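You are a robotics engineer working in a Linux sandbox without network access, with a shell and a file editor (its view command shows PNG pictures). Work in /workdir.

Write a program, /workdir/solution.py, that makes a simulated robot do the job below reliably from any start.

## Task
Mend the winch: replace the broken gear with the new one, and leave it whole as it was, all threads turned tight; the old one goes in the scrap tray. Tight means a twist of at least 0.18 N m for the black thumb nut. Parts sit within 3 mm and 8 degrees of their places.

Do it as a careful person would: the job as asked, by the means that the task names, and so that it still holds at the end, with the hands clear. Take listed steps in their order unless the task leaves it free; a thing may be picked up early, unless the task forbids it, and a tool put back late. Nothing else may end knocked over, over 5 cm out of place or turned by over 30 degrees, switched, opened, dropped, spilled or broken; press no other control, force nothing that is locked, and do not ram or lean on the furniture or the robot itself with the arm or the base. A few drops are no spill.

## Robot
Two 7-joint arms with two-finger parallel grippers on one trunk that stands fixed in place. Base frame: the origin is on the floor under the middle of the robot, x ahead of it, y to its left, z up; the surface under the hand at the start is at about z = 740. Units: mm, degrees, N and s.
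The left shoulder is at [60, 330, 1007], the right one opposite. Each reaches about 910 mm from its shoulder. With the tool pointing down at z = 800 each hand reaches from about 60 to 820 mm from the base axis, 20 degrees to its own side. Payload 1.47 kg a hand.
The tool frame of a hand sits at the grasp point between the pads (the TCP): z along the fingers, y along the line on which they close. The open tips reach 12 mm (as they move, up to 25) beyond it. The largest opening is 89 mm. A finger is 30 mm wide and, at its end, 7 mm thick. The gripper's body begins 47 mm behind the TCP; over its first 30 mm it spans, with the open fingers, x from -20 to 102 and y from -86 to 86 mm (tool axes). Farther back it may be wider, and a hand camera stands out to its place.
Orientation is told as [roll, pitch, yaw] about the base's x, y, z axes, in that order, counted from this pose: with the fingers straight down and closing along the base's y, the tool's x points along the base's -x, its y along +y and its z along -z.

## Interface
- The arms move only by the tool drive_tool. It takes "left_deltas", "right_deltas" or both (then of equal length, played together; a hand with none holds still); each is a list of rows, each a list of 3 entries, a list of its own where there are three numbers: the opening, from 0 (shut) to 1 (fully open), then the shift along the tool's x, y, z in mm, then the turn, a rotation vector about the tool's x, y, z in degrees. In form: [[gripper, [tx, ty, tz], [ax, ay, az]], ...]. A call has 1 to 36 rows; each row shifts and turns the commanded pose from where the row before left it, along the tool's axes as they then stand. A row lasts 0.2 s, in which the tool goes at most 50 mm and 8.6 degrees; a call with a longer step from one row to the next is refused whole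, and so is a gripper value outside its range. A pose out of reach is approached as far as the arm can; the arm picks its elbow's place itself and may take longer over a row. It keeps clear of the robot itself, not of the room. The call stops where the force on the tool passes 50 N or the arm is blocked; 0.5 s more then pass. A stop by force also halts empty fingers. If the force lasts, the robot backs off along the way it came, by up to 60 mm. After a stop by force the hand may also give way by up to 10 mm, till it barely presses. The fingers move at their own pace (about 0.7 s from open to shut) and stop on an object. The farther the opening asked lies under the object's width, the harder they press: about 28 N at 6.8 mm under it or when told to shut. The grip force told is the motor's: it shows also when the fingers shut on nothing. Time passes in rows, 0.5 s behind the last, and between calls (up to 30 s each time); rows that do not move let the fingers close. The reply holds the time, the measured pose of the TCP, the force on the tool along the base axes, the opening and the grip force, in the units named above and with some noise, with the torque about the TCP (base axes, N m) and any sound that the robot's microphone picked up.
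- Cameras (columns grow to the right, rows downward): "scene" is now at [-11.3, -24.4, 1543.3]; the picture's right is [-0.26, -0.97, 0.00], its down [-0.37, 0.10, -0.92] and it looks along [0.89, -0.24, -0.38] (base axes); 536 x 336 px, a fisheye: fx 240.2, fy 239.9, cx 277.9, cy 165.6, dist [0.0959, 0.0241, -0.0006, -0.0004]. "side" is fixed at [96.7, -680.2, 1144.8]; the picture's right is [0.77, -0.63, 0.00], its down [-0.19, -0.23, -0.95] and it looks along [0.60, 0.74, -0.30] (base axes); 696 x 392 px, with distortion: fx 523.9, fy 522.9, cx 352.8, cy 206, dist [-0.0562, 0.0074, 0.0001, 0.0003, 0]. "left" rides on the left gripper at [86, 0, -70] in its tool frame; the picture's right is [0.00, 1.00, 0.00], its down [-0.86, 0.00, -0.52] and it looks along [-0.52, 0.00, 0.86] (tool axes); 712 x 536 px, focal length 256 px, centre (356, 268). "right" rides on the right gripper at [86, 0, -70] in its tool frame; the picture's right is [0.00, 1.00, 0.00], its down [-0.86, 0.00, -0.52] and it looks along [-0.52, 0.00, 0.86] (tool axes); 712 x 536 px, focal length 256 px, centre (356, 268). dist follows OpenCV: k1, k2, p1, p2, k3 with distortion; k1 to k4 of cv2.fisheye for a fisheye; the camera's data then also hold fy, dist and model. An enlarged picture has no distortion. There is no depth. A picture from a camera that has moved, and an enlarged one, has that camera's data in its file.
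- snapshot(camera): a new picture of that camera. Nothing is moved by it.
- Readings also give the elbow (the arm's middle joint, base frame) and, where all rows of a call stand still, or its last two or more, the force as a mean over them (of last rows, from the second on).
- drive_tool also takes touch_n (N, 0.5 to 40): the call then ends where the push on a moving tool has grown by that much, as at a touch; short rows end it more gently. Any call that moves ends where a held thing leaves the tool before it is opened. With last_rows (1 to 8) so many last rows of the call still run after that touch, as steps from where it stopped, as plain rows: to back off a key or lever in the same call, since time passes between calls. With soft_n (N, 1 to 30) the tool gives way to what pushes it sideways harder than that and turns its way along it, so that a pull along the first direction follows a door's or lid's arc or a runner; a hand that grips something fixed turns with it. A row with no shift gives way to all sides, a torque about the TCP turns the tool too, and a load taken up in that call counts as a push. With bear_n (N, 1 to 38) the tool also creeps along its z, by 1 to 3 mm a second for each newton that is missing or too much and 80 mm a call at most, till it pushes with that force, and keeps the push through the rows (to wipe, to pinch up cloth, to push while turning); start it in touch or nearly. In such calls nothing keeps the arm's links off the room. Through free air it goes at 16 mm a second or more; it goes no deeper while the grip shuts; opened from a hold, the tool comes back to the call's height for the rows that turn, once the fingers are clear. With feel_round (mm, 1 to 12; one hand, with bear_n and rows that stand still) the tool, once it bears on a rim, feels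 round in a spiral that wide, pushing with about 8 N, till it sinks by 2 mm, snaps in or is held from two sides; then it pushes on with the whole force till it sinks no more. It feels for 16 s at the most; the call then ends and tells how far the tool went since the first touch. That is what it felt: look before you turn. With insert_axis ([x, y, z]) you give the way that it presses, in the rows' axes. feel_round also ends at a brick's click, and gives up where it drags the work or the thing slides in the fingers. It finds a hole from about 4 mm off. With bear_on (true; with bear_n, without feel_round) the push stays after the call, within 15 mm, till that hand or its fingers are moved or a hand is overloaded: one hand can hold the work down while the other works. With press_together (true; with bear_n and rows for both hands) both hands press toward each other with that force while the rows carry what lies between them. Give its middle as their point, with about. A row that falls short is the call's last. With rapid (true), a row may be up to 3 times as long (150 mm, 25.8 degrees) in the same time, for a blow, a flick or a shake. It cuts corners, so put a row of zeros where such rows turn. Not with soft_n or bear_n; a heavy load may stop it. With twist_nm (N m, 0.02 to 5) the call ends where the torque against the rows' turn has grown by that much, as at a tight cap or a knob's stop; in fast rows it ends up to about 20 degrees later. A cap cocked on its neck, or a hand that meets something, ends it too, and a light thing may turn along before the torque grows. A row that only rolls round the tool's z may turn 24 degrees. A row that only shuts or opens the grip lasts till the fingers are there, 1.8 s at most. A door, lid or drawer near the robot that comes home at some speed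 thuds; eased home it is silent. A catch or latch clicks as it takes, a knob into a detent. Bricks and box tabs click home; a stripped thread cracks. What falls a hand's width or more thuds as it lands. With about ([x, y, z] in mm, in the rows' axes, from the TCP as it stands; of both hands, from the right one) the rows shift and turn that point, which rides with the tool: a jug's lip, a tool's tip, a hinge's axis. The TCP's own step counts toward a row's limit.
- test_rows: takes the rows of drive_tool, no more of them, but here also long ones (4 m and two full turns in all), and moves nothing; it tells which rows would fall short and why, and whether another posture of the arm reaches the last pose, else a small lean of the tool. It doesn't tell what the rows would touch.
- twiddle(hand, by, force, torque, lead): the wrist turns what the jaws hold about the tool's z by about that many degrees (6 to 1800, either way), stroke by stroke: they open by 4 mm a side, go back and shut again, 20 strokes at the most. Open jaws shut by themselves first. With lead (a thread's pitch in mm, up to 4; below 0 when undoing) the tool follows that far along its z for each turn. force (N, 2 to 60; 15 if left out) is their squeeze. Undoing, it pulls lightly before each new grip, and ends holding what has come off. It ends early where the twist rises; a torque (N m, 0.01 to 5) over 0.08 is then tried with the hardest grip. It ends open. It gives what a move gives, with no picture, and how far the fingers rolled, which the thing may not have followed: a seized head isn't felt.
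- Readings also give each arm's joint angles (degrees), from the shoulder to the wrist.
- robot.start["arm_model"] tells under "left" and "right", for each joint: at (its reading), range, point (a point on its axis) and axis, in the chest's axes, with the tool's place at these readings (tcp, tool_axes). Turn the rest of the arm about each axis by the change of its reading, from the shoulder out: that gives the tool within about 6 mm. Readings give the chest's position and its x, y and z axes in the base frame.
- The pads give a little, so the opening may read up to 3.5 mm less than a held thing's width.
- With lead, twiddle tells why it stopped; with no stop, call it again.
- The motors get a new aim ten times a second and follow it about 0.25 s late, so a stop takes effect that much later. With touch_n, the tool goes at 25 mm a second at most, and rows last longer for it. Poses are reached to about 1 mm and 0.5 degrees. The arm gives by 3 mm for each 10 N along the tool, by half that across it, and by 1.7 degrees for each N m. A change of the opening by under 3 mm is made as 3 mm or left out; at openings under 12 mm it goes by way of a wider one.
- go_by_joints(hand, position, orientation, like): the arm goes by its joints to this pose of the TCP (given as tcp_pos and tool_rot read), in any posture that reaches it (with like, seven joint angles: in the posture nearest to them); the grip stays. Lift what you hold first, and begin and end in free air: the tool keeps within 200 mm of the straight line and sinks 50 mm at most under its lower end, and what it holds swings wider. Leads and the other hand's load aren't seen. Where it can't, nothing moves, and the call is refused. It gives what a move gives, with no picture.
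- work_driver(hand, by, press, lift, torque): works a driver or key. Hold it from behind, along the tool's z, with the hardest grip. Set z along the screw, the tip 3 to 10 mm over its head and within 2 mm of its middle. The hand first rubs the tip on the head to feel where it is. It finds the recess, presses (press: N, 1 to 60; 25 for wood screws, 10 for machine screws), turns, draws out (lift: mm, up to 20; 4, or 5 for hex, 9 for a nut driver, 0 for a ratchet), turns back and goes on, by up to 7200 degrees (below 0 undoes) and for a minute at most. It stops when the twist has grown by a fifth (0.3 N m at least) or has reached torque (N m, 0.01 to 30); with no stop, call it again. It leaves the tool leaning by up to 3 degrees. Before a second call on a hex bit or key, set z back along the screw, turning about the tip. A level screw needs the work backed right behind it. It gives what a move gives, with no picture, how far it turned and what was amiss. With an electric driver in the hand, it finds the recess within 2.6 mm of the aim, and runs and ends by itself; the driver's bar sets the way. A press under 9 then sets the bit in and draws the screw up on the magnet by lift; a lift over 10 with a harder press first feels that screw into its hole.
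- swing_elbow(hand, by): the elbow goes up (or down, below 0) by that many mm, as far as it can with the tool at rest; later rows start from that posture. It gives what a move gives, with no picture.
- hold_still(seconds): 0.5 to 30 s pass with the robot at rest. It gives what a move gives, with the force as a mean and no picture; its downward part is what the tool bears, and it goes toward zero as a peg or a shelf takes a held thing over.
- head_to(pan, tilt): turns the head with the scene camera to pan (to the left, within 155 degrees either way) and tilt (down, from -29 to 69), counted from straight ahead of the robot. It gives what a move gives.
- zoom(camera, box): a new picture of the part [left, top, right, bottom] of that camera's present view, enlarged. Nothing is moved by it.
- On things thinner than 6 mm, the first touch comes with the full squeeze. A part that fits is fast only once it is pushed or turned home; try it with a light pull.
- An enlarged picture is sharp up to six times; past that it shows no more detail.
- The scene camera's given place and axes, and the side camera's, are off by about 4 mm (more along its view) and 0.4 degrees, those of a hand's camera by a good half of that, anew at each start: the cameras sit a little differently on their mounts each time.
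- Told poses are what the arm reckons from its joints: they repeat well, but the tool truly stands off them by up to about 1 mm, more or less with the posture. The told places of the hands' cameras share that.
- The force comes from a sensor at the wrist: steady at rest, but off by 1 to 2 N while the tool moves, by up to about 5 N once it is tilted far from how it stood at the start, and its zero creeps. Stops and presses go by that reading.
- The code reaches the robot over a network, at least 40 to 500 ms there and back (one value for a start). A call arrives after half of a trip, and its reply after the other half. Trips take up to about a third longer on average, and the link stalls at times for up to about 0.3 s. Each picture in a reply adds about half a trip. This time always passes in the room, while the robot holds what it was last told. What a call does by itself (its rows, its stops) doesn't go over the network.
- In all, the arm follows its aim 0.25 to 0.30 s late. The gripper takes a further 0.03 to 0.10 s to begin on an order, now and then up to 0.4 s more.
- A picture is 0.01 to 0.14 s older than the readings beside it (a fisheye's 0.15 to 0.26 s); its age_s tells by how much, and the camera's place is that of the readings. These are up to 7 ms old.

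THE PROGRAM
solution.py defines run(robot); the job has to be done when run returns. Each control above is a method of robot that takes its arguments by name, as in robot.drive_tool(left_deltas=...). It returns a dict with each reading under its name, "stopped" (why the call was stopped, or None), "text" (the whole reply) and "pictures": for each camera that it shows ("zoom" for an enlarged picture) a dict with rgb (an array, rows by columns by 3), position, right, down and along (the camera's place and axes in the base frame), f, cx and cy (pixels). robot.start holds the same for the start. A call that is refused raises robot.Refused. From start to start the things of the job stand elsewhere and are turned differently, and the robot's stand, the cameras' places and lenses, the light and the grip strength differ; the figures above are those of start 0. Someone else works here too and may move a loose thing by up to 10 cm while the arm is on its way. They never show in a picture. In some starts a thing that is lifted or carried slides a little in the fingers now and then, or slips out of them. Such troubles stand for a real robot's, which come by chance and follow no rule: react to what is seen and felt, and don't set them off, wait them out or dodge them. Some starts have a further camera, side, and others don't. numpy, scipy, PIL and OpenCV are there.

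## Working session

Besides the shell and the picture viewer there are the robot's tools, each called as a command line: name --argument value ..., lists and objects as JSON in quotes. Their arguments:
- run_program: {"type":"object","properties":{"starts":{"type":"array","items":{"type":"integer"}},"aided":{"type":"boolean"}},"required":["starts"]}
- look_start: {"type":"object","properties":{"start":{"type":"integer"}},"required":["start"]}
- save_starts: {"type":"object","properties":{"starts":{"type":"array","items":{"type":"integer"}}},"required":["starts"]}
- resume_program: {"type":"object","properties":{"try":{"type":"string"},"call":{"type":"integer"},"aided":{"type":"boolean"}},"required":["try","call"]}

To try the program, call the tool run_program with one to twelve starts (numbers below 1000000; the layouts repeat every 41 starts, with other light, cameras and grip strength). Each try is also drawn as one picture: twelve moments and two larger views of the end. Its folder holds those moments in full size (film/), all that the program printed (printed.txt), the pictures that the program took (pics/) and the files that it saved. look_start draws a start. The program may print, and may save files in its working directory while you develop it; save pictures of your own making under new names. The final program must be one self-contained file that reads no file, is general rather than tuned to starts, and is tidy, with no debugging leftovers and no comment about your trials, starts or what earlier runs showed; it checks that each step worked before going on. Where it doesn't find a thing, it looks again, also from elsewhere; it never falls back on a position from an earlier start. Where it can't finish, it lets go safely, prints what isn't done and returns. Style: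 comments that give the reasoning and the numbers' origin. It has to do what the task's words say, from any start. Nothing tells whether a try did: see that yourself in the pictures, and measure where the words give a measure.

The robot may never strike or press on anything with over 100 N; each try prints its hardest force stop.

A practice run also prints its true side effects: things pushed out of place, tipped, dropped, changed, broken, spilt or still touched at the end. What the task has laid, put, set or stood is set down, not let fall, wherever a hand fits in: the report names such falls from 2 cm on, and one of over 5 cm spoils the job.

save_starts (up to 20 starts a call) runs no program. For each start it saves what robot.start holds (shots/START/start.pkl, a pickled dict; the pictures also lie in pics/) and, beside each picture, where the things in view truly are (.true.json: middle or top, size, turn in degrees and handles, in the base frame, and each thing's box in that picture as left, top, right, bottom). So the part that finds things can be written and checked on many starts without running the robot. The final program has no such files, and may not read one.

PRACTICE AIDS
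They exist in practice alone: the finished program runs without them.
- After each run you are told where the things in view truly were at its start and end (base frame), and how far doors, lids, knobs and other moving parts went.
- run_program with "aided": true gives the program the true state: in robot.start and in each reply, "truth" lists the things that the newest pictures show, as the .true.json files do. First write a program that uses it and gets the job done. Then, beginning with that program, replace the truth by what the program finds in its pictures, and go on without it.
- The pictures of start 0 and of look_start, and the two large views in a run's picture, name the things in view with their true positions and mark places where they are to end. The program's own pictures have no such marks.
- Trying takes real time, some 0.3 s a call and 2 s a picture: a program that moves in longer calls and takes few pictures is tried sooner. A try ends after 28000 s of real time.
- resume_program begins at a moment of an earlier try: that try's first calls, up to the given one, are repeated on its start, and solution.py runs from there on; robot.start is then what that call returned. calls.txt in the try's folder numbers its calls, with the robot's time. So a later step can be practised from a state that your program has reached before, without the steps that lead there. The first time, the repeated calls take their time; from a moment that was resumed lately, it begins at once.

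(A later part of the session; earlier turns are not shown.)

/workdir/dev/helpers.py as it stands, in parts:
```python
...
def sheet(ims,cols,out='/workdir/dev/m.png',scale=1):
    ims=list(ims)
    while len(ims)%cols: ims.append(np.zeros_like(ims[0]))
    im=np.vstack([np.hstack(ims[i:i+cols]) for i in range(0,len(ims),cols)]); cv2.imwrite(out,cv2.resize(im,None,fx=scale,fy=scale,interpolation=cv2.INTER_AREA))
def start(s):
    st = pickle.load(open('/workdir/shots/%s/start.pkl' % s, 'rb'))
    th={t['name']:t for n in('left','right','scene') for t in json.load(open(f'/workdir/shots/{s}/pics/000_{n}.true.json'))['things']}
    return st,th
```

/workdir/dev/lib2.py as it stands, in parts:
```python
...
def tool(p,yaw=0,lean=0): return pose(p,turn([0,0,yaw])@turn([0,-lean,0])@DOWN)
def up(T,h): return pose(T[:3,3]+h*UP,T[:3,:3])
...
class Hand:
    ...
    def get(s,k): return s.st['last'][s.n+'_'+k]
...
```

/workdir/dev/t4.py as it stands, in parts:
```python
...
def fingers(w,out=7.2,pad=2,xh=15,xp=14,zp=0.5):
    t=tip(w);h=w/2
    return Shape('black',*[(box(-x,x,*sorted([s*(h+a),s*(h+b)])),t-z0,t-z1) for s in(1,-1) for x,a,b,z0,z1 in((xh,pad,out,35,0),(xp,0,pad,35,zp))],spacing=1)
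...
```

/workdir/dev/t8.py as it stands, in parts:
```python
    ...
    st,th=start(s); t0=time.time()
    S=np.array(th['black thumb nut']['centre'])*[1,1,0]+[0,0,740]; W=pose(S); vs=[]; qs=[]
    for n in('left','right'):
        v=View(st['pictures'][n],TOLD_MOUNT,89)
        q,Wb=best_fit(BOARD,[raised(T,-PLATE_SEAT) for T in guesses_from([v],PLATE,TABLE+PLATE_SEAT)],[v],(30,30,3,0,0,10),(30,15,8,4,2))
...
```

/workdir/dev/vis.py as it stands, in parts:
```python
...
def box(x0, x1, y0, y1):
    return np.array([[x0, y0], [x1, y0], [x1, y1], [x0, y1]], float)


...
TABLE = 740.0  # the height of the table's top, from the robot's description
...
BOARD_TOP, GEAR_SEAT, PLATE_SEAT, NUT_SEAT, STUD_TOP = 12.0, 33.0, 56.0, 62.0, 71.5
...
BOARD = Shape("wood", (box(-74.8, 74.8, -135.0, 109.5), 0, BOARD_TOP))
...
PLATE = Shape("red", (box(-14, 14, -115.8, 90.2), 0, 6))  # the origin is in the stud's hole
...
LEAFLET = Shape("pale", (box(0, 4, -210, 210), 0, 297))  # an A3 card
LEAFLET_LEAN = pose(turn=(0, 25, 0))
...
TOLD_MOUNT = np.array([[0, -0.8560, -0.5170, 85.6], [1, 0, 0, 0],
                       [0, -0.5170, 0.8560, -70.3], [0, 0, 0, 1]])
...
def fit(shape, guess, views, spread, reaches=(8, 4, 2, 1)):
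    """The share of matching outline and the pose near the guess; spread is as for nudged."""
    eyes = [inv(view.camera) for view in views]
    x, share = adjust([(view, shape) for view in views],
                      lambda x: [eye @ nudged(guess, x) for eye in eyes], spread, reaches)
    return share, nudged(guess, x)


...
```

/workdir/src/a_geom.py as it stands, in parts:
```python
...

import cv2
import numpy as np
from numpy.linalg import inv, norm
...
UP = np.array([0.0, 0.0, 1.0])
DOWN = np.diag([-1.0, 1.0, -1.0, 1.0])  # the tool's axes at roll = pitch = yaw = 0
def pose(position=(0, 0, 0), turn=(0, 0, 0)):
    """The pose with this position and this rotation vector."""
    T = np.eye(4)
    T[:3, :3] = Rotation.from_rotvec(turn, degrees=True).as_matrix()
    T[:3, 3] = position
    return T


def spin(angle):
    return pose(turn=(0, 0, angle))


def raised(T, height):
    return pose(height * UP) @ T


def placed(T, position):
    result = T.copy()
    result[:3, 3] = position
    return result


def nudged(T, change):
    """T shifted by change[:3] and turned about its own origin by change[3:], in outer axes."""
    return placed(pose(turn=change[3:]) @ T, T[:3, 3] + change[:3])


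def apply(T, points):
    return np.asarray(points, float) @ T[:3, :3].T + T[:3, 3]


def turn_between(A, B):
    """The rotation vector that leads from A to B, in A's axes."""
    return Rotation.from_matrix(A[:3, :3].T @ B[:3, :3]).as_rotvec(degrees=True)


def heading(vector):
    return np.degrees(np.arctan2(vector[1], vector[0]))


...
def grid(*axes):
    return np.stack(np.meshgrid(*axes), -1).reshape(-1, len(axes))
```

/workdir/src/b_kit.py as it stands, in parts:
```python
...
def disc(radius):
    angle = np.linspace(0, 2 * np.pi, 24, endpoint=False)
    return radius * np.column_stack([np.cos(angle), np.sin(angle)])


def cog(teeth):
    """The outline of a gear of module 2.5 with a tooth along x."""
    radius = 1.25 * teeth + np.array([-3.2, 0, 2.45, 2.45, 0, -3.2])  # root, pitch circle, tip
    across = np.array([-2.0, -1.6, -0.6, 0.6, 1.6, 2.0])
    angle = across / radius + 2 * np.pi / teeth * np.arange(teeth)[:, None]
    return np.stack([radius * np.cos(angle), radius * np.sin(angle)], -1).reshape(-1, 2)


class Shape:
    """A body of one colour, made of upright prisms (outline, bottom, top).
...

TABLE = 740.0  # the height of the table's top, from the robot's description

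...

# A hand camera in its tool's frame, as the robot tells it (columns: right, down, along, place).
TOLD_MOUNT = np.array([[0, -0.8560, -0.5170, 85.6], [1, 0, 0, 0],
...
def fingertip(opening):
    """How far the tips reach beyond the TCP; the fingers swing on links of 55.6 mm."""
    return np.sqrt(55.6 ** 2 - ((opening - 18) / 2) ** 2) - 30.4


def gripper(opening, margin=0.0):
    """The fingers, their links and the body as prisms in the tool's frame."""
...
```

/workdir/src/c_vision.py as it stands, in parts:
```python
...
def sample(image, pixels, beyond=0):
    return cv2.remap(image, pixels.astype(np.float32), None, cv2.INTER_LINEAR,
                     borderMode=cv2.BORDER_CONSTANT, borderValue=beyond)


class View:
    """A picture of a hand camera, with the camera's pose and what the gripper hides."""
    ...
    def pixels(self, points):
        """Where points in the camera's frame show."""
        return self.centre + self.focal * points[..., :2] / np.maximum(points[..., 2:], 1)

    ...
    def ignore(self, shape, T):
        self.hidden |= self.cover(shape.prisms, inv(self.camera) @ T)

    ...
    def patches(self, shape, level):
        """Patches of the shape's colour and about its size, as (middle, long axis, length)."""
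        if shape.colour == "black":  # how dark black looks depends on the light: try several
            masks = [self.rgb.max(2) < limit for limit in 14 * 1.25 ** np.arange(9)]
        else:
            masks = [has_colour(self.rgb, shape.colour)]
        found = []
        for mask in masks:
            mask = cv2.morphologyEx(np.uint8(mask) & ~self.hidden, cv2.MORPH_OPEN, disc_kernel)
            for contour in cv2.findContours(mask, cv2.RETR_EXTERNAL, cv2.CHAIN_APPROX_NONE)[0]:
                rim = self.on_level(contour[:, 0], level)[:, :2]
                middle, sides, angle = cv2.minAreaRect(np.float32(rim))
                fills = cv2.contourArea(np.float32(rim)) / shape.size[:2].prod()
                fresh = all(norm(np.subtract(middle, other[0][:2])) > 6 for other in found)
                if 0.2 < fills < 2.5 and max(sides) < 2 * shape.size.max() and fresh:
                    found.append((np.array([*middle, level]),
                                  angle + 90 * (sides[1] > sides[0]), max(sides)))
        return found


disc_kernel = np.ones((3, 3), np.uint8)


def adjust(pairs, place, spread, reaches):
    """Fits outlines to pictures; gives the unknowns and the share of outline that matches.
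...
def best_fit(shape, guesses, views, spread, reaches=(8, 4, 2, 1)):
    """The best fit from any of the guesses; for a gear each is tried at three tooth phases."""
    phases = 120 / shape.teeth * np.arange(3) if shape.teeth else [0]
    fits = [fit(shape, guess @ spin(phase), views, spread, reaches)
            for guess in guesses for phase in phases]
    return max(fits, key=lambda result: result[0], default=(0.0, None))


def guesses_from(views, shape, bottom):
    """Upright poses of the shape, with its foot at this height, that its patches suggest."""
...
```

View /workdir/dev/m.png

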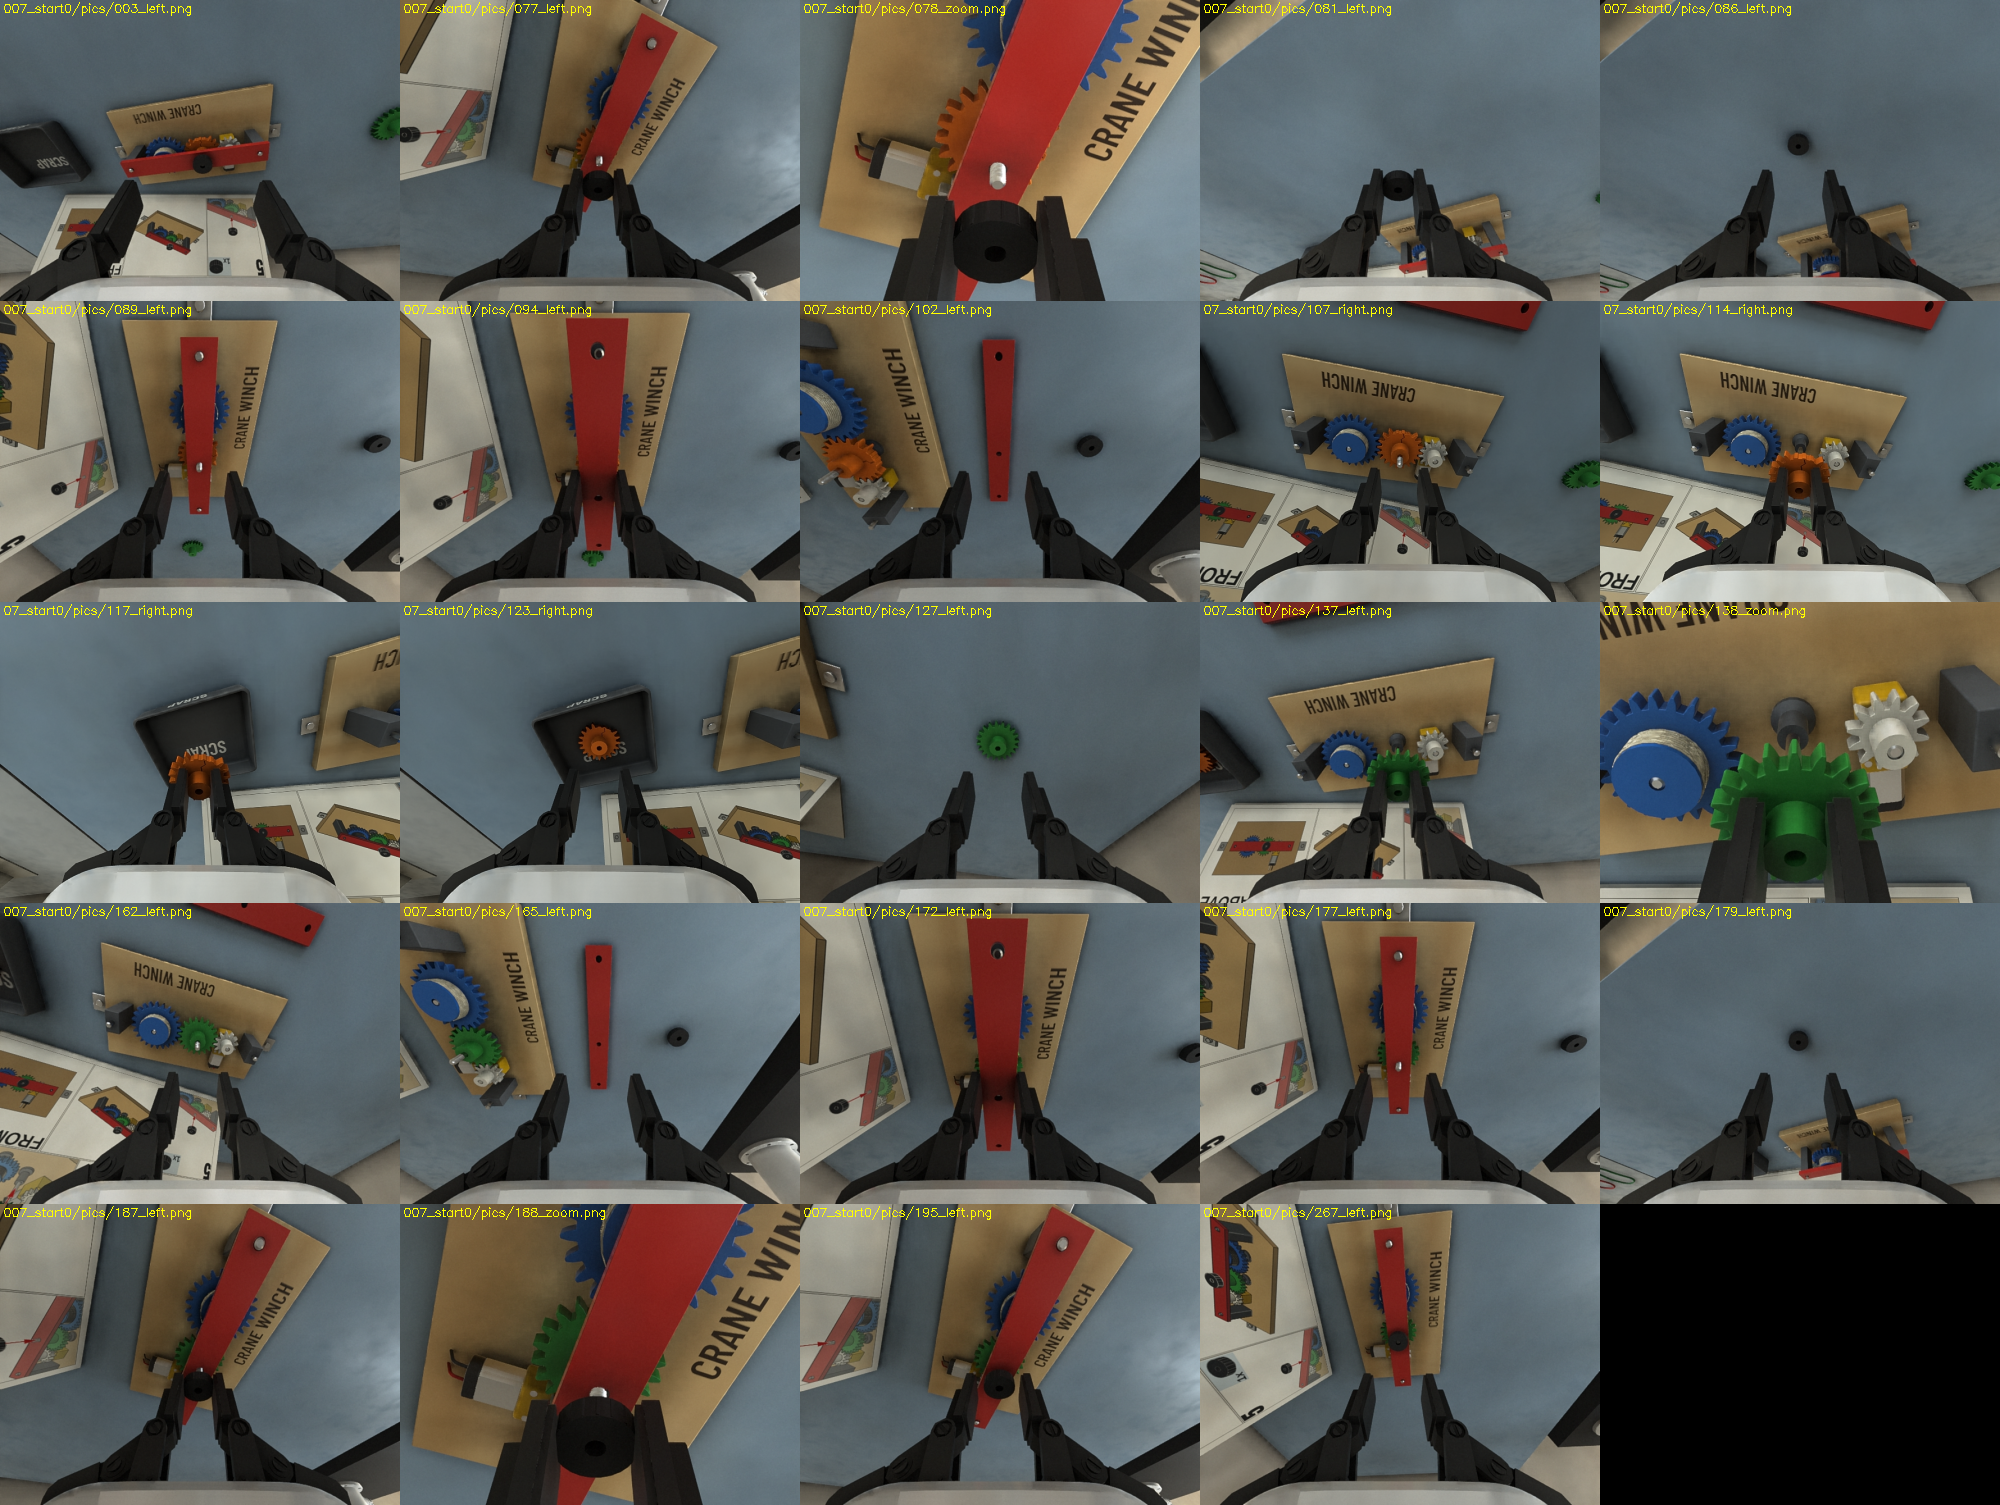

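```bash
cd /workdir/dev && cat > t9.py <<'E'
from helpers import *
ims=[]
for s in range(30):
    st,th=start(s)
    v=View(st['pictures']['right'],TOLD_MOUNT,89)
    S=np.array(th['black thumb nut']['centre'])
    c=np.array([S[0]-20,S[1]-290,755]); p=v.pixels(apply(inv(v.camera),c))
    print(s,[ (k,t.get('centre',t.get('top')),t['size']) for k,t in th.items() if 'scrap' in k])
    im=cv2.getRectSubPix(st['pictures']['right']['rgb'],(130,100),tuple(map(float,p)))[...,::-1]
    im=cv2.resize(im,None,fx=2.5,fy=2.5,interpolation=cv2.INTER_CUBIC); cv2.putText(im,str(s),(5,20),0,.6,(0,255,255),1); ims.append(im)
sheet(ims,6)
E
python3 t9.py
```

```text
0 [('scrap', [626.0, -290.0, 744.0], [124.0, 104.0]), ('scrap tray', [626.0, -290.0, 755.0], [130.0, 110.0, 30.0])]
1 [('scrap', [576.0, -290.0, 744.0], [124.0, 104.0]), ('scrap tray', [576.0, -290.0, 755.0], [130.0, 110.0, 30.0])]
2 [('scrap', [576.0, -190.0, 744.0], [124.0, 104.0]), ('scrap tray', [576.0, -190.0, 755.0], [130.0, 110.0, 30.0])]
3 [('scrap', [576.0, -340.0, 744.0], [124.0, 104.0]), ('scrap tray', [576.0, -340.0, 755.0], [130.0, 110.0, 30.0])]
4 [('scrap', [626.0, -290.0, 744.0], [124.0, 104.0]), ('scrap tray', [626.0, -290.0, 755.0], [130.0, 110.0, 30.0])]
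5 [('scrap', [676.0, -240.0, 744.0], [124.0, 104.0]), ('scrap tray', [676.0, -240.0, 755.0], [130.0, 110.0, 30.0])]
6 [('scrap', [626.0, -290.0, 744.0], [124.0, 104.0]), ('scrap tray', [626.0, -290.0, 755.0], [130.0, 110.0, 30.0])]
7 [('scrap', [626.0, -340.0, 744.0], [124.0, 104.0]), ('scrap tray', [626.0, -340.0, 755.0], [130.0, 110.0, 30.0])]
8 [('scrap', [576.0, -240.0, 744.0], [124.0, 104.0]), ('scrap tray', [576.0, -240.0, 755.0], [130.0, 110.0, 30.0])]
9 [('scrap', [626.0, -390.0, 744.0], [124.0, 104.0])]
10 [('scrap', [626.0, -290.0, 744.0], [124.0, 104.0]), ('scrap tray', [626.0, -290.0, 755.0], [130.0, 110.0, 30.0])]
11 [('scrap', [676.0, -240.0, 744.0], [124.0, 104.0]), ('scrap tray', [676.0, -240.0, 755.0], [130.0, 110.0, 30.0])]
12 [('scrap', [626.0, -340.0, 744.0], [124.0, 104.0]), ('scrap tray', [626.0, -340.0, 755.0], [130.0, 110.0, 30.0])]
13 [('scrap', [676.0, -190.0, 744.0], [124.0, 104.0])]
14 [('scrap', [626.0, -340.0, 744.0], [124.0, 104.0]), ('scrap tray', [626.0, -340.0, 755.0], [130.0, 110.0, 30.0])]
15 [('scrap', [576.0, -240.0, 744.0], [124.0, 104.0]), ('scrap tray', [576.0, -240.0, 755.0], [130.0, 110.0, 30.0])]
16 [('scrap', [626.0, -340.0, 744.0], [124.0, 104.0])]
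17 [('scrap', [576.0, -340.0, 744.0], [124.0, 104.0]), ('scrap tray', [576.0, -340.0, 755.0], [130.0, 110.0, 30.0])]
18 [('scrap', [676.0, -340.0, 744.0], [124.0, 104.0]), ('scrap tray', [676.0, -340.0, 755.0], [130.0, 110.0, 30.0])]
19 [('scrap', [576.0, -290.0, 744.0], [124.0, 104.0]), ('scrap tray', [576.0, -290.0, 755.0], [130.0, 110.0, 30.0])]
20 [('scrap', [576.0, -340.0, 744.0], [124.0, 104.0]), ('scrap tray', [576.0, -340.0, 755.0], [130.0, 110.0, 30.0])]
21 [('scrap', [576.0, -340.0, 744.0], [124.0, 104.0]), ('scrap tray', [576.0, -340.0, 755.0], [130.0, 110.0, 30.0])]
22 [('scrap', [676.0, -340.0, 744.0], [124.0, 104.0]), ('scrap tray', [676.0, -340.0, 755.0], [130.0, 110.0, 30.0])]
23 [('scrap', [676.0, -340.0, 744.0], [124.0, 104.0])]
24 [('scrap', [576.0, -290.0, 744.0], [124.0, 104.0]), ('scrap tray', [576.0, -290.0, 755.0], [130.0, 110.0, 30.0])]
25 [('scrap', [626.0, -290.0, 744.0], [124.0, 104.0]), ('scrap tray', [626.0, -290.0, 755.0], [130.0, 110.0, 30.0])]
26 [('scrap', [626.0, -290.0, 744.0], [124.0, 104.0]), ('scrap tray', [626.0, -290.0, 755.0], [130.0, 110.0, 30.0])]
27 [('scrap', [676.0, -240.0, 744.0], [124.0, 104.0]), ('scrap tray', [676.0, -240.0, 755.0], [130.0, 110.0, 30.0])]
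28 [('scrap', [576.0, -340.0, 744.0], [124.0, 104.0]), ('scrap tray', [576.0, -340.0, 755.0], [130.0, 110.0, 30.0])]
29 [('scrap', [626.0, -290.0, 744.0], [124.0, 104.0]), ('scrap tray', [626.0, -290.0, 755.0], [130.0, 110.0, 30.0])]
```

View /workdir/dev/m.png

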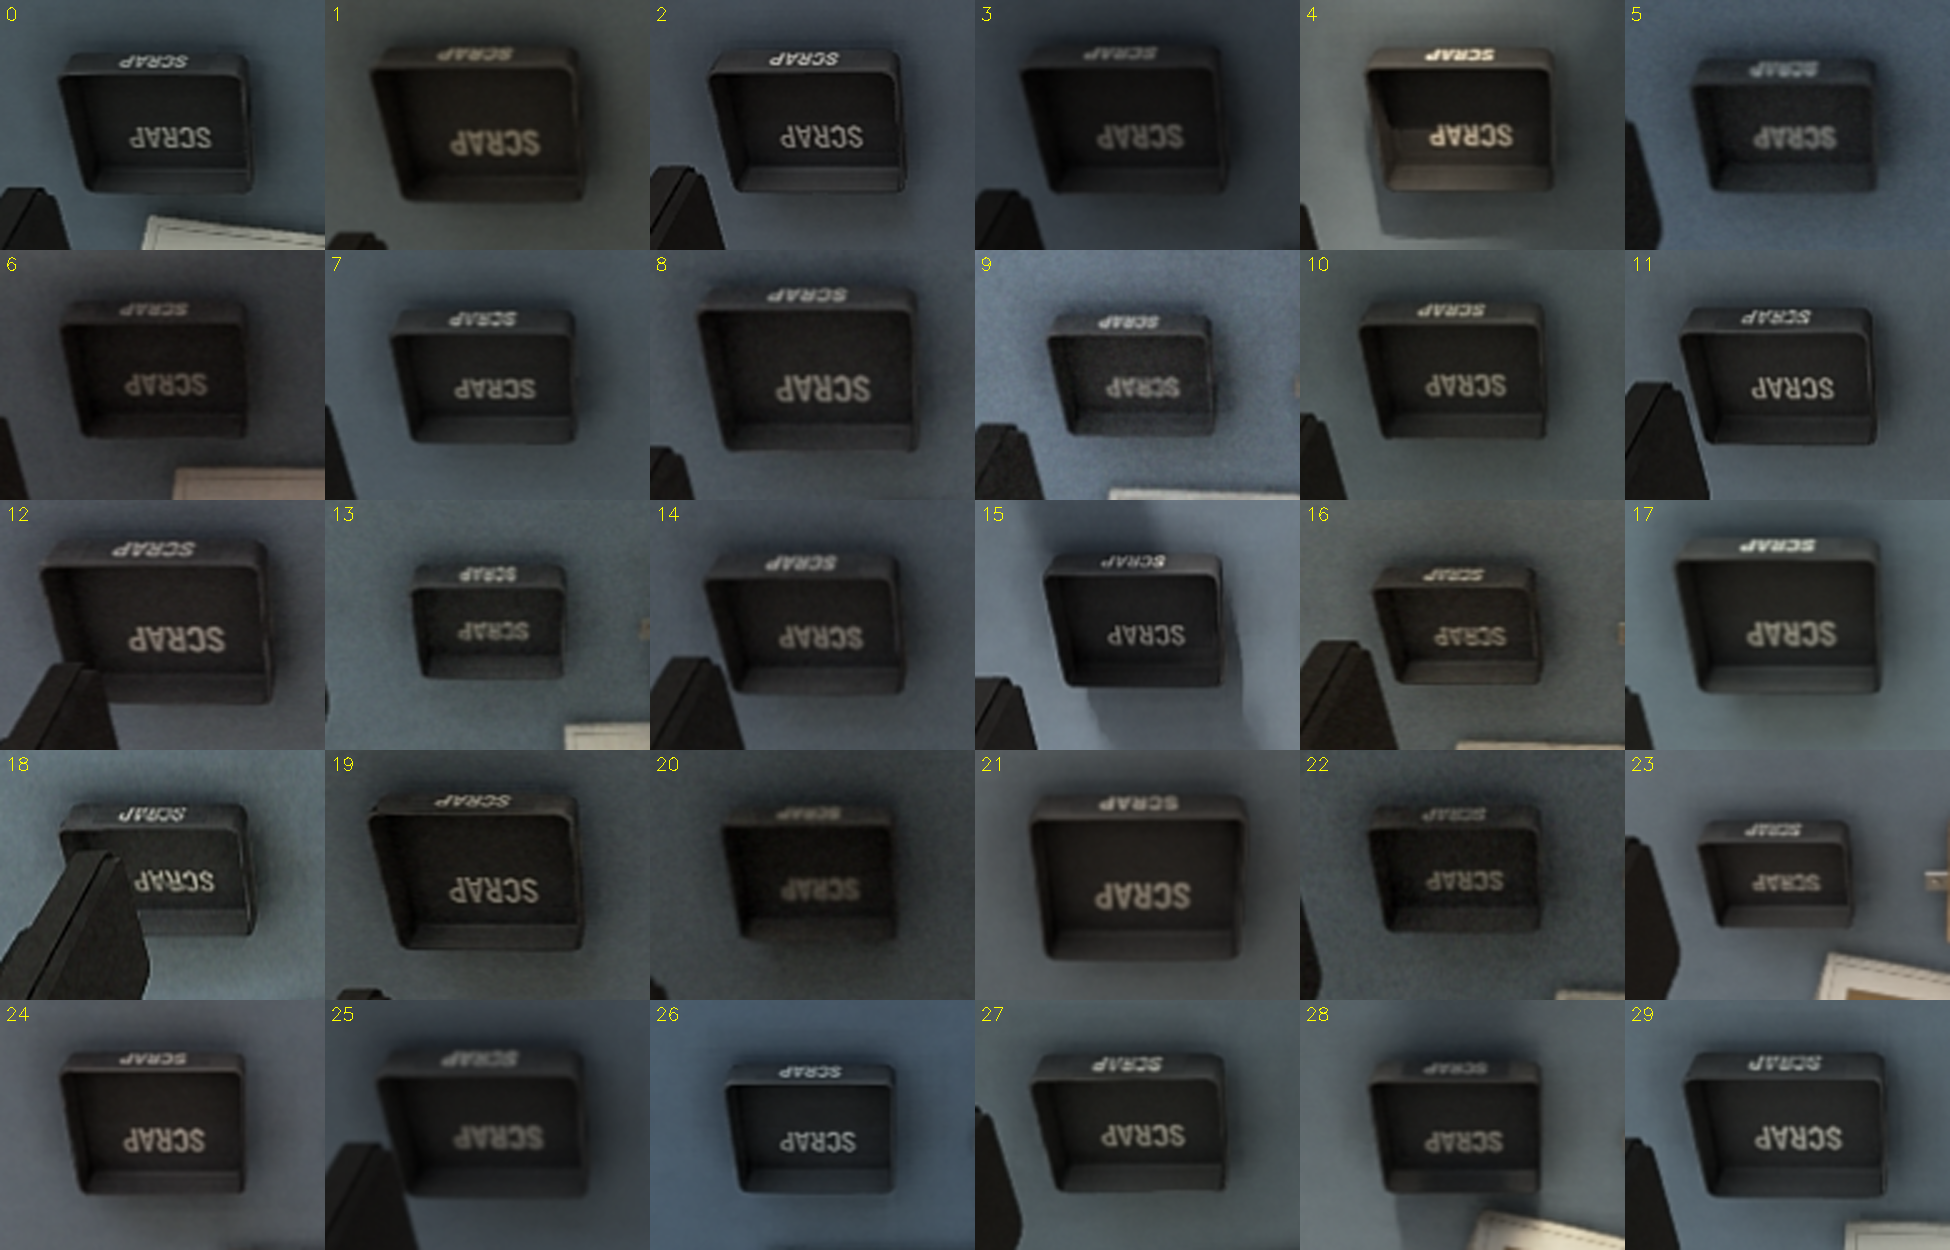

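```bash
cd /workdir/dev && cat > t10.py <<'E'
from helpers import *
import time
ims=[]
TRAY=Shape("black",(box(-53,53,-63,63),29,30))
for s in range(30):
    st,th=start(s); t0=time.time()
    S=np.array(th['black thumb nut']['centre'])*[1,1,0]+[0,0,740]; W=pose(S); vs=[]; qs=[]
    for n in('left','right'):
        v=View(st['pictures'][n],TOLD_MOUNT,89)
        x,q=adjust([(v,BOARD),(v,PLATE)],lambda x:[inv(v.tool@nudged(TOLD_MOUNT,x))@T for T in(W,raised(W,PLATE_SEAT))],(3,3,3,.3,.3,.3),(15,8,4,2))
        vs.append(View(st['pictures'][n],nudged(TOLD_MOUNT,x),89))
    ql,L=best_fit(LEAFLET,[W@pose((x,y,0),(0,0,a))@LEAFLET_LEAN for x in(110,190) for y in(-130,0,130) for a in(-10,10)],vs,(80,120,0,0,0,15),(80,60,40,20,10,5))
    for v in vs: v.ignore(LEAFLET,L)
    out=[]
    for V in (vs,vs[1:]):
        fs=sorted([fit(TRAY,g,V,(20,20,0,0,0,20),(25,12,8,5)) for g in guesses_from(V,TRAY,TABLE)],key=lambda f:-f[0])
        good=[f for f in fs if norm(f[1][:2,3]-S[:2]-[-20,-290])<15]; bad=[f for f in fs if norm(f[1][:2,3]-S[:2]-[-20,-290])>=15]
        out+=['|']+[(round(float(f[0]),2),(f[1][:2,3]-S[:2]-[-20,-290]).round().tolist(),round(heading(f[1][:,0]))) for f in good[:1]+bad[:1]]
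    print(s,*out)
E
python3 t10.py
```

```text
0 | (0.69, [1.0, -1.0], 0) (0.47, [11.0, -11.0], -90) | (0.72, [0.0, -1.0], 0) (0.23, [-3.0, 238.0], 0)
1 | (0.79, [1.0, -2.0], 0) (0.56, [1.0, 27.0], 0) | (0.85, [1.0, -2.0], 0) (0.15, [-95.0, -356.0], -84)
2 | (0.67, [1.0, -2.0], 0) (0.6, [132.0, 222.0], -1) | (0.67, [0.0, -1.0], 0) (0.7, [131.0, 223.0], 0)
3 | (0.79, [1.0, -1.0], 0) (0.52, [1.0, 23.0], 0) | (0.81, [1.0, -1.0], 0) (0.52, [-12.0, -11.0], 90)
4 | (0.65, [-0.0, -1.0], 1) (0.45, [-26.0, -2.0], 2) | (0.73, [0.0, -2.0], 0) (0.33, [194.0, -645.0], 78)
5 | (0.83, [1.0, -1.0], 0) (0.27, [-9.0, -28.0], -91) | (0.93, [1.0, -2.0], 0) (0.32, [-5.0, 236.0], 0)
6 | (0.86, [1.0, -2.0], 0) (0.52, [462.0, -720.0], 0) | (0.85, [1.0, -3.0], 0) (0.59, [462.0, -720.0], 0)
7 | (0.85, [1.0, -3.0], 0) (0.55, [1.0, 28.0], 0) | (0.95, [2.0, -3.0], 0) (0.47, [-7.0, -14.0], -90)
8 | (0.8, [0.0, -2.0], 0) (0.47, [10.0, -12.0], -90) | (0.85, [0.0, -2.0], 0) (0.46, [10.0, -12.0], 90)
9 | (0.77, [2.0, -1.0], 0) (0.49, [2.0, 30.0], 0) | (0.81, [2.0, -0.0], 0) (0.27, [224.0, -622.0], 44)
10 | (0.82, [1.0, -2.0], 0) (0.46, [11.0, -12.0], 90) | (0.88, [1.0, -2.0], 0) (0.45, [-10.0, -12.0], 90)
11 | (0.74, [2.0, -1.0], 0) (0.51, [2.0, 29.0], 0) | (0.73, [1.0, 2.0], 0) (0.3, [-5.0, 238.0], 0)
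12 | (0.79, [1.0, -2.0], 0) (0.52, [1.0, 29.0], 0) | (0.84, [0.0, -2.0], 0) (0.25, [-3.0, 238.0], 0)
13 | (0.84, [1.0, -1.0], 0) (0.54, [1.0, 25.0], 0) | (0.93, [1.0, -1.0], 0) (0.42, [-453.0, 69.0], 0)
14 | (0.75, [1.0, -2.0], 0) (0.48, [1.0, 27.0], 0) | (0.79, [1.0, -2.0], 0) (0.33, [455.0, -696.0], 0)
15 | (0.86, [1.0, -3.0], 0) (0.39, [11.0, -11.0], -89) | (0.96, [2.0, -3.0], 0) (0.52, [-8.0, -14.0], -90)
16 | (0.67, [1.0, -2.0], 0) (0.45, [1.0, 28.0], 0) | (0.48, [1.0, 6.0], 0) (0.35, [459.0, -745.0], 0)
17 | (0.72, [1.0, -2.0], 0) (0.31, [9.0, -13.0], -86) | (0.78, [1.0, -3.0], 0) (0.07, [414.0, -734.0], 7)
18 | (0.72, [1.0, -1.0], 0) (0.61, [1.0, 27.0], 1) | (0.44, [-9.0, 16.0], -91)
19 | (0.82, [1.0, -2.0], 0) (0.46, [1.0, 30.0], 0) | (0.85, [1.0, -2.0], 0) (0.45, [11.0, -12.0], -90)
20 | (0.69, [1.0, -2.0], 1) (0.57, [134.0, 235.0], 0) | (0.7, [1.0, -2.0], 0) (0.65, [134.0, 247.0], 0)
21 | (0.84, [1.0, -1.0], 0) (0.52, [1.0, 26.0], 0) | (0.93, [2.0, -1.0], 0) (0.26, [459.0, -710.0], 0)
22 | (0.85, [0.0, -2.0], 0) (0.65, [458.0, -775.0], 0) | (0.95, [1.0, -3.0], 0) (0.65, [458.0, -775.0], 0)
23 | (0.74, [0.0, -1.0], 0) (0.39, [421.0, -802.0], 47) | (0.73, [0.0, -1.0], 0) (0.39, [421.0, -802.0], 47)
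24 | (0.76, [0.0, -2.0], 0) (0.52, [133.0, 209.0], 0) | (0.85, [0.0, -2.0], 0) (0.72, [134.0, 220.0], 0)
25 | (0.82, [2.0, -1.0], 0) (0.53, [2.0, 21.0], 0) | (0.9, [2.0, -2.0], 0) (0.41, [129.0, 196.0], 0)
26 | (0.86, [2.0, -2.0], 0) (0.52, [2.0, 32.0], 0) | (0.98, [1.0, -2.0], 0) (0.37, [460.0, -729.0], 0)
27 | (0.82, [1.0, -2.0], 1) (0.27, [-8.0, -34.0], -90) | (0.88, [1.0, -2.0], 1) (0.33, [-5.0, 237.0], 0)
28 | (0.83, [1.0, -2.0], 0) (0.46, [11.0, -12.0], 90) | (0.73, [2.0, -1.0], 0) (0.59, [133.0, 212.0], 0)
29 | (0.85, [1.0, -2.0], 0) (0.55, [454.0, -710.0], 0) | (0.95, [2.0, -3.0], 0) (0.55, [454.0, -710.0], 0)
```

```bash
cd /workdir && python3 - <<'E'
import re
p='src/a_geom.py'; s=open(p).read()
s=s.replace('''def apply(T, points):''','''def change_between(A, B):
    """The change that nudges A to B."""
    turn = Rotation.from_matrix(B[:3, :3] @ A[:3, :3].T).as_rotvec(degrees=True)
    return np.concatenate([B[:3, 3] - A[:3, 3], turn])


def apply(T, points):''')
s=s.replace('''def turn_between(A, B):
    """The rotation vector that leads from A to B, in A's axes."""
    return Rotation.from_matrix(A[:3, :3].T @ B[:3, :3]).as_rotvec(degrees=True)
''','''def turn_between(A, B):
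    """The rotation vector that leads from A to B, in A's axes."""
    return change_between(A, B)[3:] @ A[:3, :3]
''')
s=s.rstrip()+'''


def first(pair):
    return pair[0]


'''
open(p,'w').write(s)

p='src/b_kit.py'; s=open(p).read()
a=s.index('TABLE = 740.0'); b=s.index('# A hand camera in its')
s=s[:a]+'''class Part(Shape):
    """A shape that the robot moves.

    seat is the height of its foot in the winch. It is gripped where it is width wide, with the
    fingertips tips above its foot, and the fingers come and go at opening.
    """

    def __init__(self, name, colour, *prisms, teeth=0, seat, width, tips, opening):
        super().__init__(colour, *prisms, teeth=teeth)
        self.name, self.seat, self.width, self.tips, self.opening = name, seat, width, tips, opening
        self.round = self.size[1] < 1.1 * self.size[0]

    def holds(self, leans):
        """Poses of the tool in the part's frame, leaning about the line on which it closes."""
        spots = [(0, 0)] if self.round else grid([0, -35, 35, -70, 70], [90, -90])
        for lean in leans:
            height = self.tips + 15 * abs(np.sin(np.radians(lean)))  # half a finger's width
            for along, yaw in spots:
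                yield (pose((0, self.middle[1] + along, height)) @ spin(yaw)
                       @ pose(turn=(0, -lean, 0)) @ DOWN @ pose((0, 0, -fingertip(self.width))))

    def turned(self, T):
        """The poses that are the same as T to the fingers."""
        return [T @ spin(angle) for angle in range(0, 360, 10)] if self.round else [T]


TABLE = 740.0  # the height of the table's top, from the robot's description

# The winch's frame stands on the table under the stud, y from the drum towards the motor.
BOARD_TOP, GEAR_SEAT, PLATE_SEAT, NUT_SEAT, STUD_TOP = 12.0, 33.0, 56.0, 62.0, 71.5
THREAD_START, THREAD_PITCH = 68.5, 1.0  # the nut's foot where its thread takes
DRUM_PLACE, PINION_PLACE = pose((0, -55.5, GEAR_SEAT)), pose((0, 40.5, GEAR_SEAT))

BOARD = Shape("wood", (box(-74.8, 74.8, -135.0, 109.5), 0, BOARD_TOP))
DRUM = Shape("blue", (cog(24), 0, 7.7), (disc(18), 20, 22), teeth=24)
PINION = Shape("pale", (cog(12), 0, 7.7), (disc(8), 7.7, 22), teeth=12)
FITTINGS = Shape("black",
                 (box(-14, 14, -112, -96), 0, 56), (box(-14, 14, 70, 86), 0, 56),  # posts
                 (box(-3, 3, -107, -101), 0, 65), (box(-3, 3, 75, 81), 0, 65),  # their pins
                 (box(-3, 3, -3, 3), 0, STUD_TOP), (box(-14, 62, 29, 52), 0, 32))  # stud, motor
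LEAFLET = Shape("pale", (box(0, 4, -210, 210), 0, 297))  # an A3 card
LEAFLET_LEAN = pose(turn=(0, 25, 0))
TRAY = Shape("black", (box(-53, 53, -63, 63), 29, 30))  # its mouth, which is always dark
TRAY_WALLS = Shape("black", *((box(*sides), 0, 30) for sides in (
    (-55, -52, -65, 65), (52, 55, -65, 65), (-55, 55, -65, -62), (-55, 55, 62, 65))))
TRAY_FLOOR = 4.0

GEAR = (cog(20), 0, 7.7), (disc(9.85), 7.7, 22)  # the wheel and the hub, by which it is held
OLD_GEAR = Part("broken gear", "orange", *GEAR, teeth=20,
                seat=GEAR_SEAT, width=19.7, tips=9.5, opening=32)
NEW_GEAR = Part("new gear", "green", *GEAR, teeth=20,
                seat=GEAR_SEAT, width=19.7, tips=9.5, opening=32)
PLATE = Part("bridge plate", "red", (box(-14, 14, -115.8, 90.2), 0, 6),  # origin: the stud's hole
             seat=PLATE_SEAT, width=28, tips=0.7, opening=42)
NUT = Part("thumb nut", "black", (disc(13.05), 3.8, 12.7),  # the knob hides the collar under it
           seat=NUT_SEAT, width=26, tips=2.5, opening=38)

'''+s[b:]
s=s.rstrip()+'''


@functools.lru_cache
def hand_points(opening):
    """Points on the edges of the fingers and of the space that body and camera take up."""
    bulk = box(-45, 102, -86, 86), -250, -47  # from the robot's description
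    return Shape("black", *gripper(opening), bulk).points[::5]


'''
open(p,'w').write(s)
p='src/a_geom.py'; s=open(p).read()
s=s.replace('import cv2\n','import functools\n\nimport cv2\n'); open(p,'w').write(s)

p='src/c_vision.py'; s=open(p).read()
s=s.replace("disc_kernel = np.ones((3, 3), np.uint8)\n\n\n","").replace("cv2.MORPH_OPEN, disc_kernel)","cv2.MORPH_OPEN, np.ones((3, 3)))")
s=s.replace("key=lambda result: result[0]","key=first")
s=s.rstrip()+'''


def hole_end(views, T):
    """T or the plate end for end, whichever has the stud's hole where the plate isn't red."""
    def redness(T):
        pixels = [view.pixels(apply(inv(view.camera) @ T, [[(0, 0, 6)]])) for view in views]
        return sum(sample(view.rgb, at)[0, 0] @ (1, -1, 0) for view, at in zip(views, pixels))

    return min(T, T @ pose(2 * PLATE.middle * (0, 1, 0)) @ spin(180), key=redness)


'''
open(p,'w').write(s)
E
cat > src/d_hand.py <<'E'
# ------------------------------------------------------------------------------------------
# One arm
# ------------------------------------------------------------------------------------------

OPEN = 89.0
FULL_REACH = 648.0  # of the stretched arm, as Hand.reach measures it

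# "Wind" is the tool's turn about the vertical, counted outwards from the line to the shoulder.
# The last joint has its stop near wind 0; under 25 the elbow swings out to make up for that.
LEAST_WIND, EASY_WIND, MOST_WIND = 25.0, 40.0, 330.0


class Mishap(Exception):
    """A step didn't go as it should; the text says what was seen or felt."""


class Hand:
    def __init__(self, robot, name):
        self.robot, self.name, self.reading = robot, name, robot.start
        self.side = 1 if name == "left" else -1
        self.shoulder = np.array([60, 330 * self.side, 1007])
        self.mount, self.opening = TOLD_MOUNT, OPEN
        self.aim = self.measured()  # the commanded pose, from which the rows count
        self.sag = np.zeros(6)  # how the tool stood off its aim in the last picture
        self.held = self.hold = None  # the part in the fingers, and the tool's pose in its frame

    @property
    def width(self):
        return self.reading[f"{self.name}_grip_width"]

    @property
    def tool(self):
        return nudged(self.aim, self.sag)

    def measured(self):
        T = pose(self.reading[f"{self.name}_tcp_pos"])
        angles = self.reading[f"{self.name}_tool_rot"]
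        T[:3, :3] = Rotation.from_euler("xyz", angles, degrees=True).as_matrix()
        return T @ DOWN

    def bearing(self, T):
        return heading(T[:3, 3] - self.shoulder)

    def wind(self, T):
        return (self.side * (heading(T[:3, 1]) - 90 - self.bearing(T)) + 15) % 360 - 15

    def upright(self, position, wind=EASY_WIND):
        return placed(spin(self.bearing(pose(position)) + self.side * wind) @ DOWN, position)

    def reach(self, T):
        """From the shoulder to the wrist, which is 247 behind the TCP and 76 off the tool's axis."""
        x, y, z = apply(inv(T), self.shoulder)
        return np.hypot(np.hypot(x, y) - 76, z + 247)

    def within_reach(self, T):
        inwards = pose(5 * (self.shoulder - T[:3, 3]) * (1, 1, 0) / norm(self.shoulder - T[:3, 3]))
        for _ in range(100):
            if self.reach(T) > FULL_REACH - 12:
                T = inwards @ T
        return T

    def view(self, picture):
        return View(picture, self.mount, self.width)

    def look(self, enlarged):
        """A picture, and if asked an enlarged one of the fingertips and what lies under them."""
        picture = self.robot.snapshot(camera=self.name)["pictures"][self.name]
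        views = [self.view(picture)]
        if enlarged:
            frame = np.tile(views[0].centre, 2) + picture["f"] * np.array([-0.52, -0.38, 0.52, 0.4])
            reply = self.robot.zoom(camera=self.name, box=frame.round().astype(int).tolist())
            views.append(self.view(reply["pictures"]["zoom"]))
        self.sag = change_between(self.aim, views[0].tool)
        return views

    def line(self, A, B, step):
        """Poses from A to B, a row apart. The wrist turns the way that avoids its stop."""
        yaw = self.side * (self.wind(B) - self.wind(A)) + self.bearing(B) - self.bearing(A)
        shift, rest = B[:3, 3] - A[:3, 3], turn_between(spin(yaw) @ A, B)
        count = 1 + int(max(norm(shift) / step, (abs(yaw) + norm(rest)) / 8))
        return [placed(spin(s * yaw) @ A @ pose(turn=s * rest), A[:3, 3] + s * shift)
                for s in np.arange(1, count + 1) / count]

    def follow(self, aims, **options):
        """Drives through these aims, one a row; gives why it stopped early, if it did."""
        start, rows = self.aim, []
        for A, B in zip([start] + aims, aims):
            rows.append([self.opening / OPEN, apply(inv(A), B[:3, 3]).round(4).tolist(),
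                         turn_between(A, B).round(4).tolist()])
        self.aim = aims[-1]
        for at in range(0, len(rows), 36):
            deltas = {f"{self.name}_deltas": rows[at:at + 36]}
            self.reading = self.robot.drive_tool(**deltas, **options)
            if self.reading["stopped"]:
                break
        stopped = self.reading["stopped"]
        if stopped and "row's line" in stopped:  # a touch leaves the aim on the way it was going
            way = change_between(start, self.aim)
            share = change_between(start, self.measured())[:3] @ way[:3] / (way[:3] @ way[:3] + 1e-9)
            self.aim = nudged(start, share * way)
        elif stopped or "bear_n" in options:
            self.aim = self.measured()
        if self.held and self.width < self.held.width - 5:
            part, self.held = self.held, None
            raise Mishap(f"the {part.name} has left the fingers")
        return stopped

    def travel(self, *targets):
        """Goes through free air, gently if it carries something, and comes to rest."""
        aims = [self.aim]
        for T in targets:
            aims += self.line(aims[-1], nudged(T, -self.sag), 20 if self.held else 35)
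        stopped = self.follow(aims[1:] + 2 * aims[-1:])
        if stopped:
            raise Mishap(f"the {self.name} arm was stopped: {stopped}")

    def feel(self, target, force=8.0, step=4.0):
        """Goes straight towards the target; tells whether it touched something first."""
        aims = self.line(self.aim, nudged(target, -self.sag), step)
        return bool(self.follow(aims + aims[-1:], touch_n=force))

    def feel_for_hole(self):
        """Bears down lightly and lets the tool spiral till what it holds sinks."""
        self.follow([self.aim], bear_n=6, feel_round=4, insert_axis=(-UP @ self.aim[:3, :3]).tolist())

    def grip(self, opening):
        self.opening = opening
        self.follow([self.aim])

    def roll(self, wind, lead=0.0, **options):
        """Rolls the upright tool to this wind, along a right-hand thread of this pitch."""
        angle = self.side * (self.wind(self.aim) - wind)  # clockwise, seen from above
        count = 1 + int(abs(angle) / 24)
        aims = [self.aim]
        for row in range(count):
            aims.append(aims[-1] @ spin(angle / count))
            if lead and row % 4 == 3 or row == count - 1:  # only a pure roll may be that quick
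                aims.append(placed(aims[-1], self.aim[:3, 3] - lead * (row + 1) / count * angle / 360 * UP))
        return self.follow(aims[1:], **options)

    def tighten(self, torque):
        """Turns on in short strokes and lets go; tells whether the twist rose to the torque."""
        self.reading = self.robot.twiddle(hand=self.name, by=200, lead=THREAD_PITCH, torque=torque)
        self.aim, self.opening = self.measured(), self.width
        return "rose to the torque asked for" in self.reading["text"]


E
grep -h -i "twist\|rolled" runs/010_start13/log.txt | cut -c1-500 | head -20
```

```text
200 0.3 [-0.2, -0.1, 29.6] [([696.0, 100.0, 808.0], -128.0, 0)] ['time_s: 435.0', 'fingers rolled: 81.0', 'strokes: 3', 'stopped: the twist at the wrist rose to the torque asked for']
90 0.05 [0.0, 0.0, 97.0] [([696.0, 100.0, 808.0], -87.0, 0)] ['time_s: 455.1', 'fingers rolled: 34.0', 'strokes: 2', 'stopped: the twist at the wrist rose to the torque asked for']
90 0.1 [0.1, -0.1, 86.5] [([696.0, 100.0, 808.0], -99.0, 0)] ['time_s: 467.4', 'fingers rolled: 1.0', 'strokes: 2', 'stopped: the twist at the wrist rose to the torque asked for']
90 0.15 [0.0, -0.1, 77.5] [([696.0, 100.0, 808.0], -111.0, 0)] ['time_s: 480.0', 'fingers rolled: 1.0', 'strokes: 2', 'stopped: the twist at the wrist rose to the torque asked for']
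90 0.2 [0.0, -0.1, 72.6] [([696.0, 100.0, 808.0], -121.0, 0)] ['time_s: 492.7', 'fingers rolled: 1.0', 'strokes: 2', 'stopped: the twist at the wrist rose to the torque asked for']
90 0.25 [0.0, 0.0, 68.6] [([696.0, 100.0, 808.0], -121.0, 0)] ['time_s: 504.6', 'fingers rolled: 1.0', 'strokes: 2', 'stopped: the twist at the wrist rose to the torque asked for']
90 0.3 [0.0, 0.2, 34.3] [([696.0, 100.0, 808.0], -124.0, 0)] ['time_s: 519.0', 'fingers rolled: 35.0', 'strokes: 2', 'stopped: the twist at the wrist rose to the torque asked for']
90 0.35 [-0.1, 0.2, 33.1] [([696.0, 100.0, 808.0], -125.0, 0)] ['time_s: 531.3', 'fingers rolled: 1.0', 'strokes: 2', 'stopped: the twist at the wrist rose to the torque asked for']
90 0.4 [-0.2, 0.0, 21.7] [([696.0, 100.0, 808.0], -132.0, 0)] ['time_s: 560.2', 'fingers rolled: 53.0', 'strokes: 4', 'stopped: the twist at the wrist rose to the torque asked for']
90 0.5 [-0.1, 0.1, -8.0] [([696.0, 100.0, 808.0], -133.0, 0)] ['time_s: 574.9', 'fingers rolled: 90.0', 'strokes: 2']
90 0.7 [-0.2, 0.3, 22.0] [([696.0, 100.0, 808.0], -134.0, 0)] ['time_s: 597.1', 'fingers rolled: 90.0', 'strokes: 2']
90 1.0 [0.0, 0.5, -8.1] [([696.0, 100.0, 808.0], -135.0, 0)] ['time_s: 611.3', 'fingers rolled: 90.0', 'strokes: 2']
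200 2.0 [0.0, -0.3, 151.4] [([696.0, 100.0, 808.0], -137.0, 0)] ['time_s: 639.9', 'fingers rolled: 200.0', 'strokes: 3']
```

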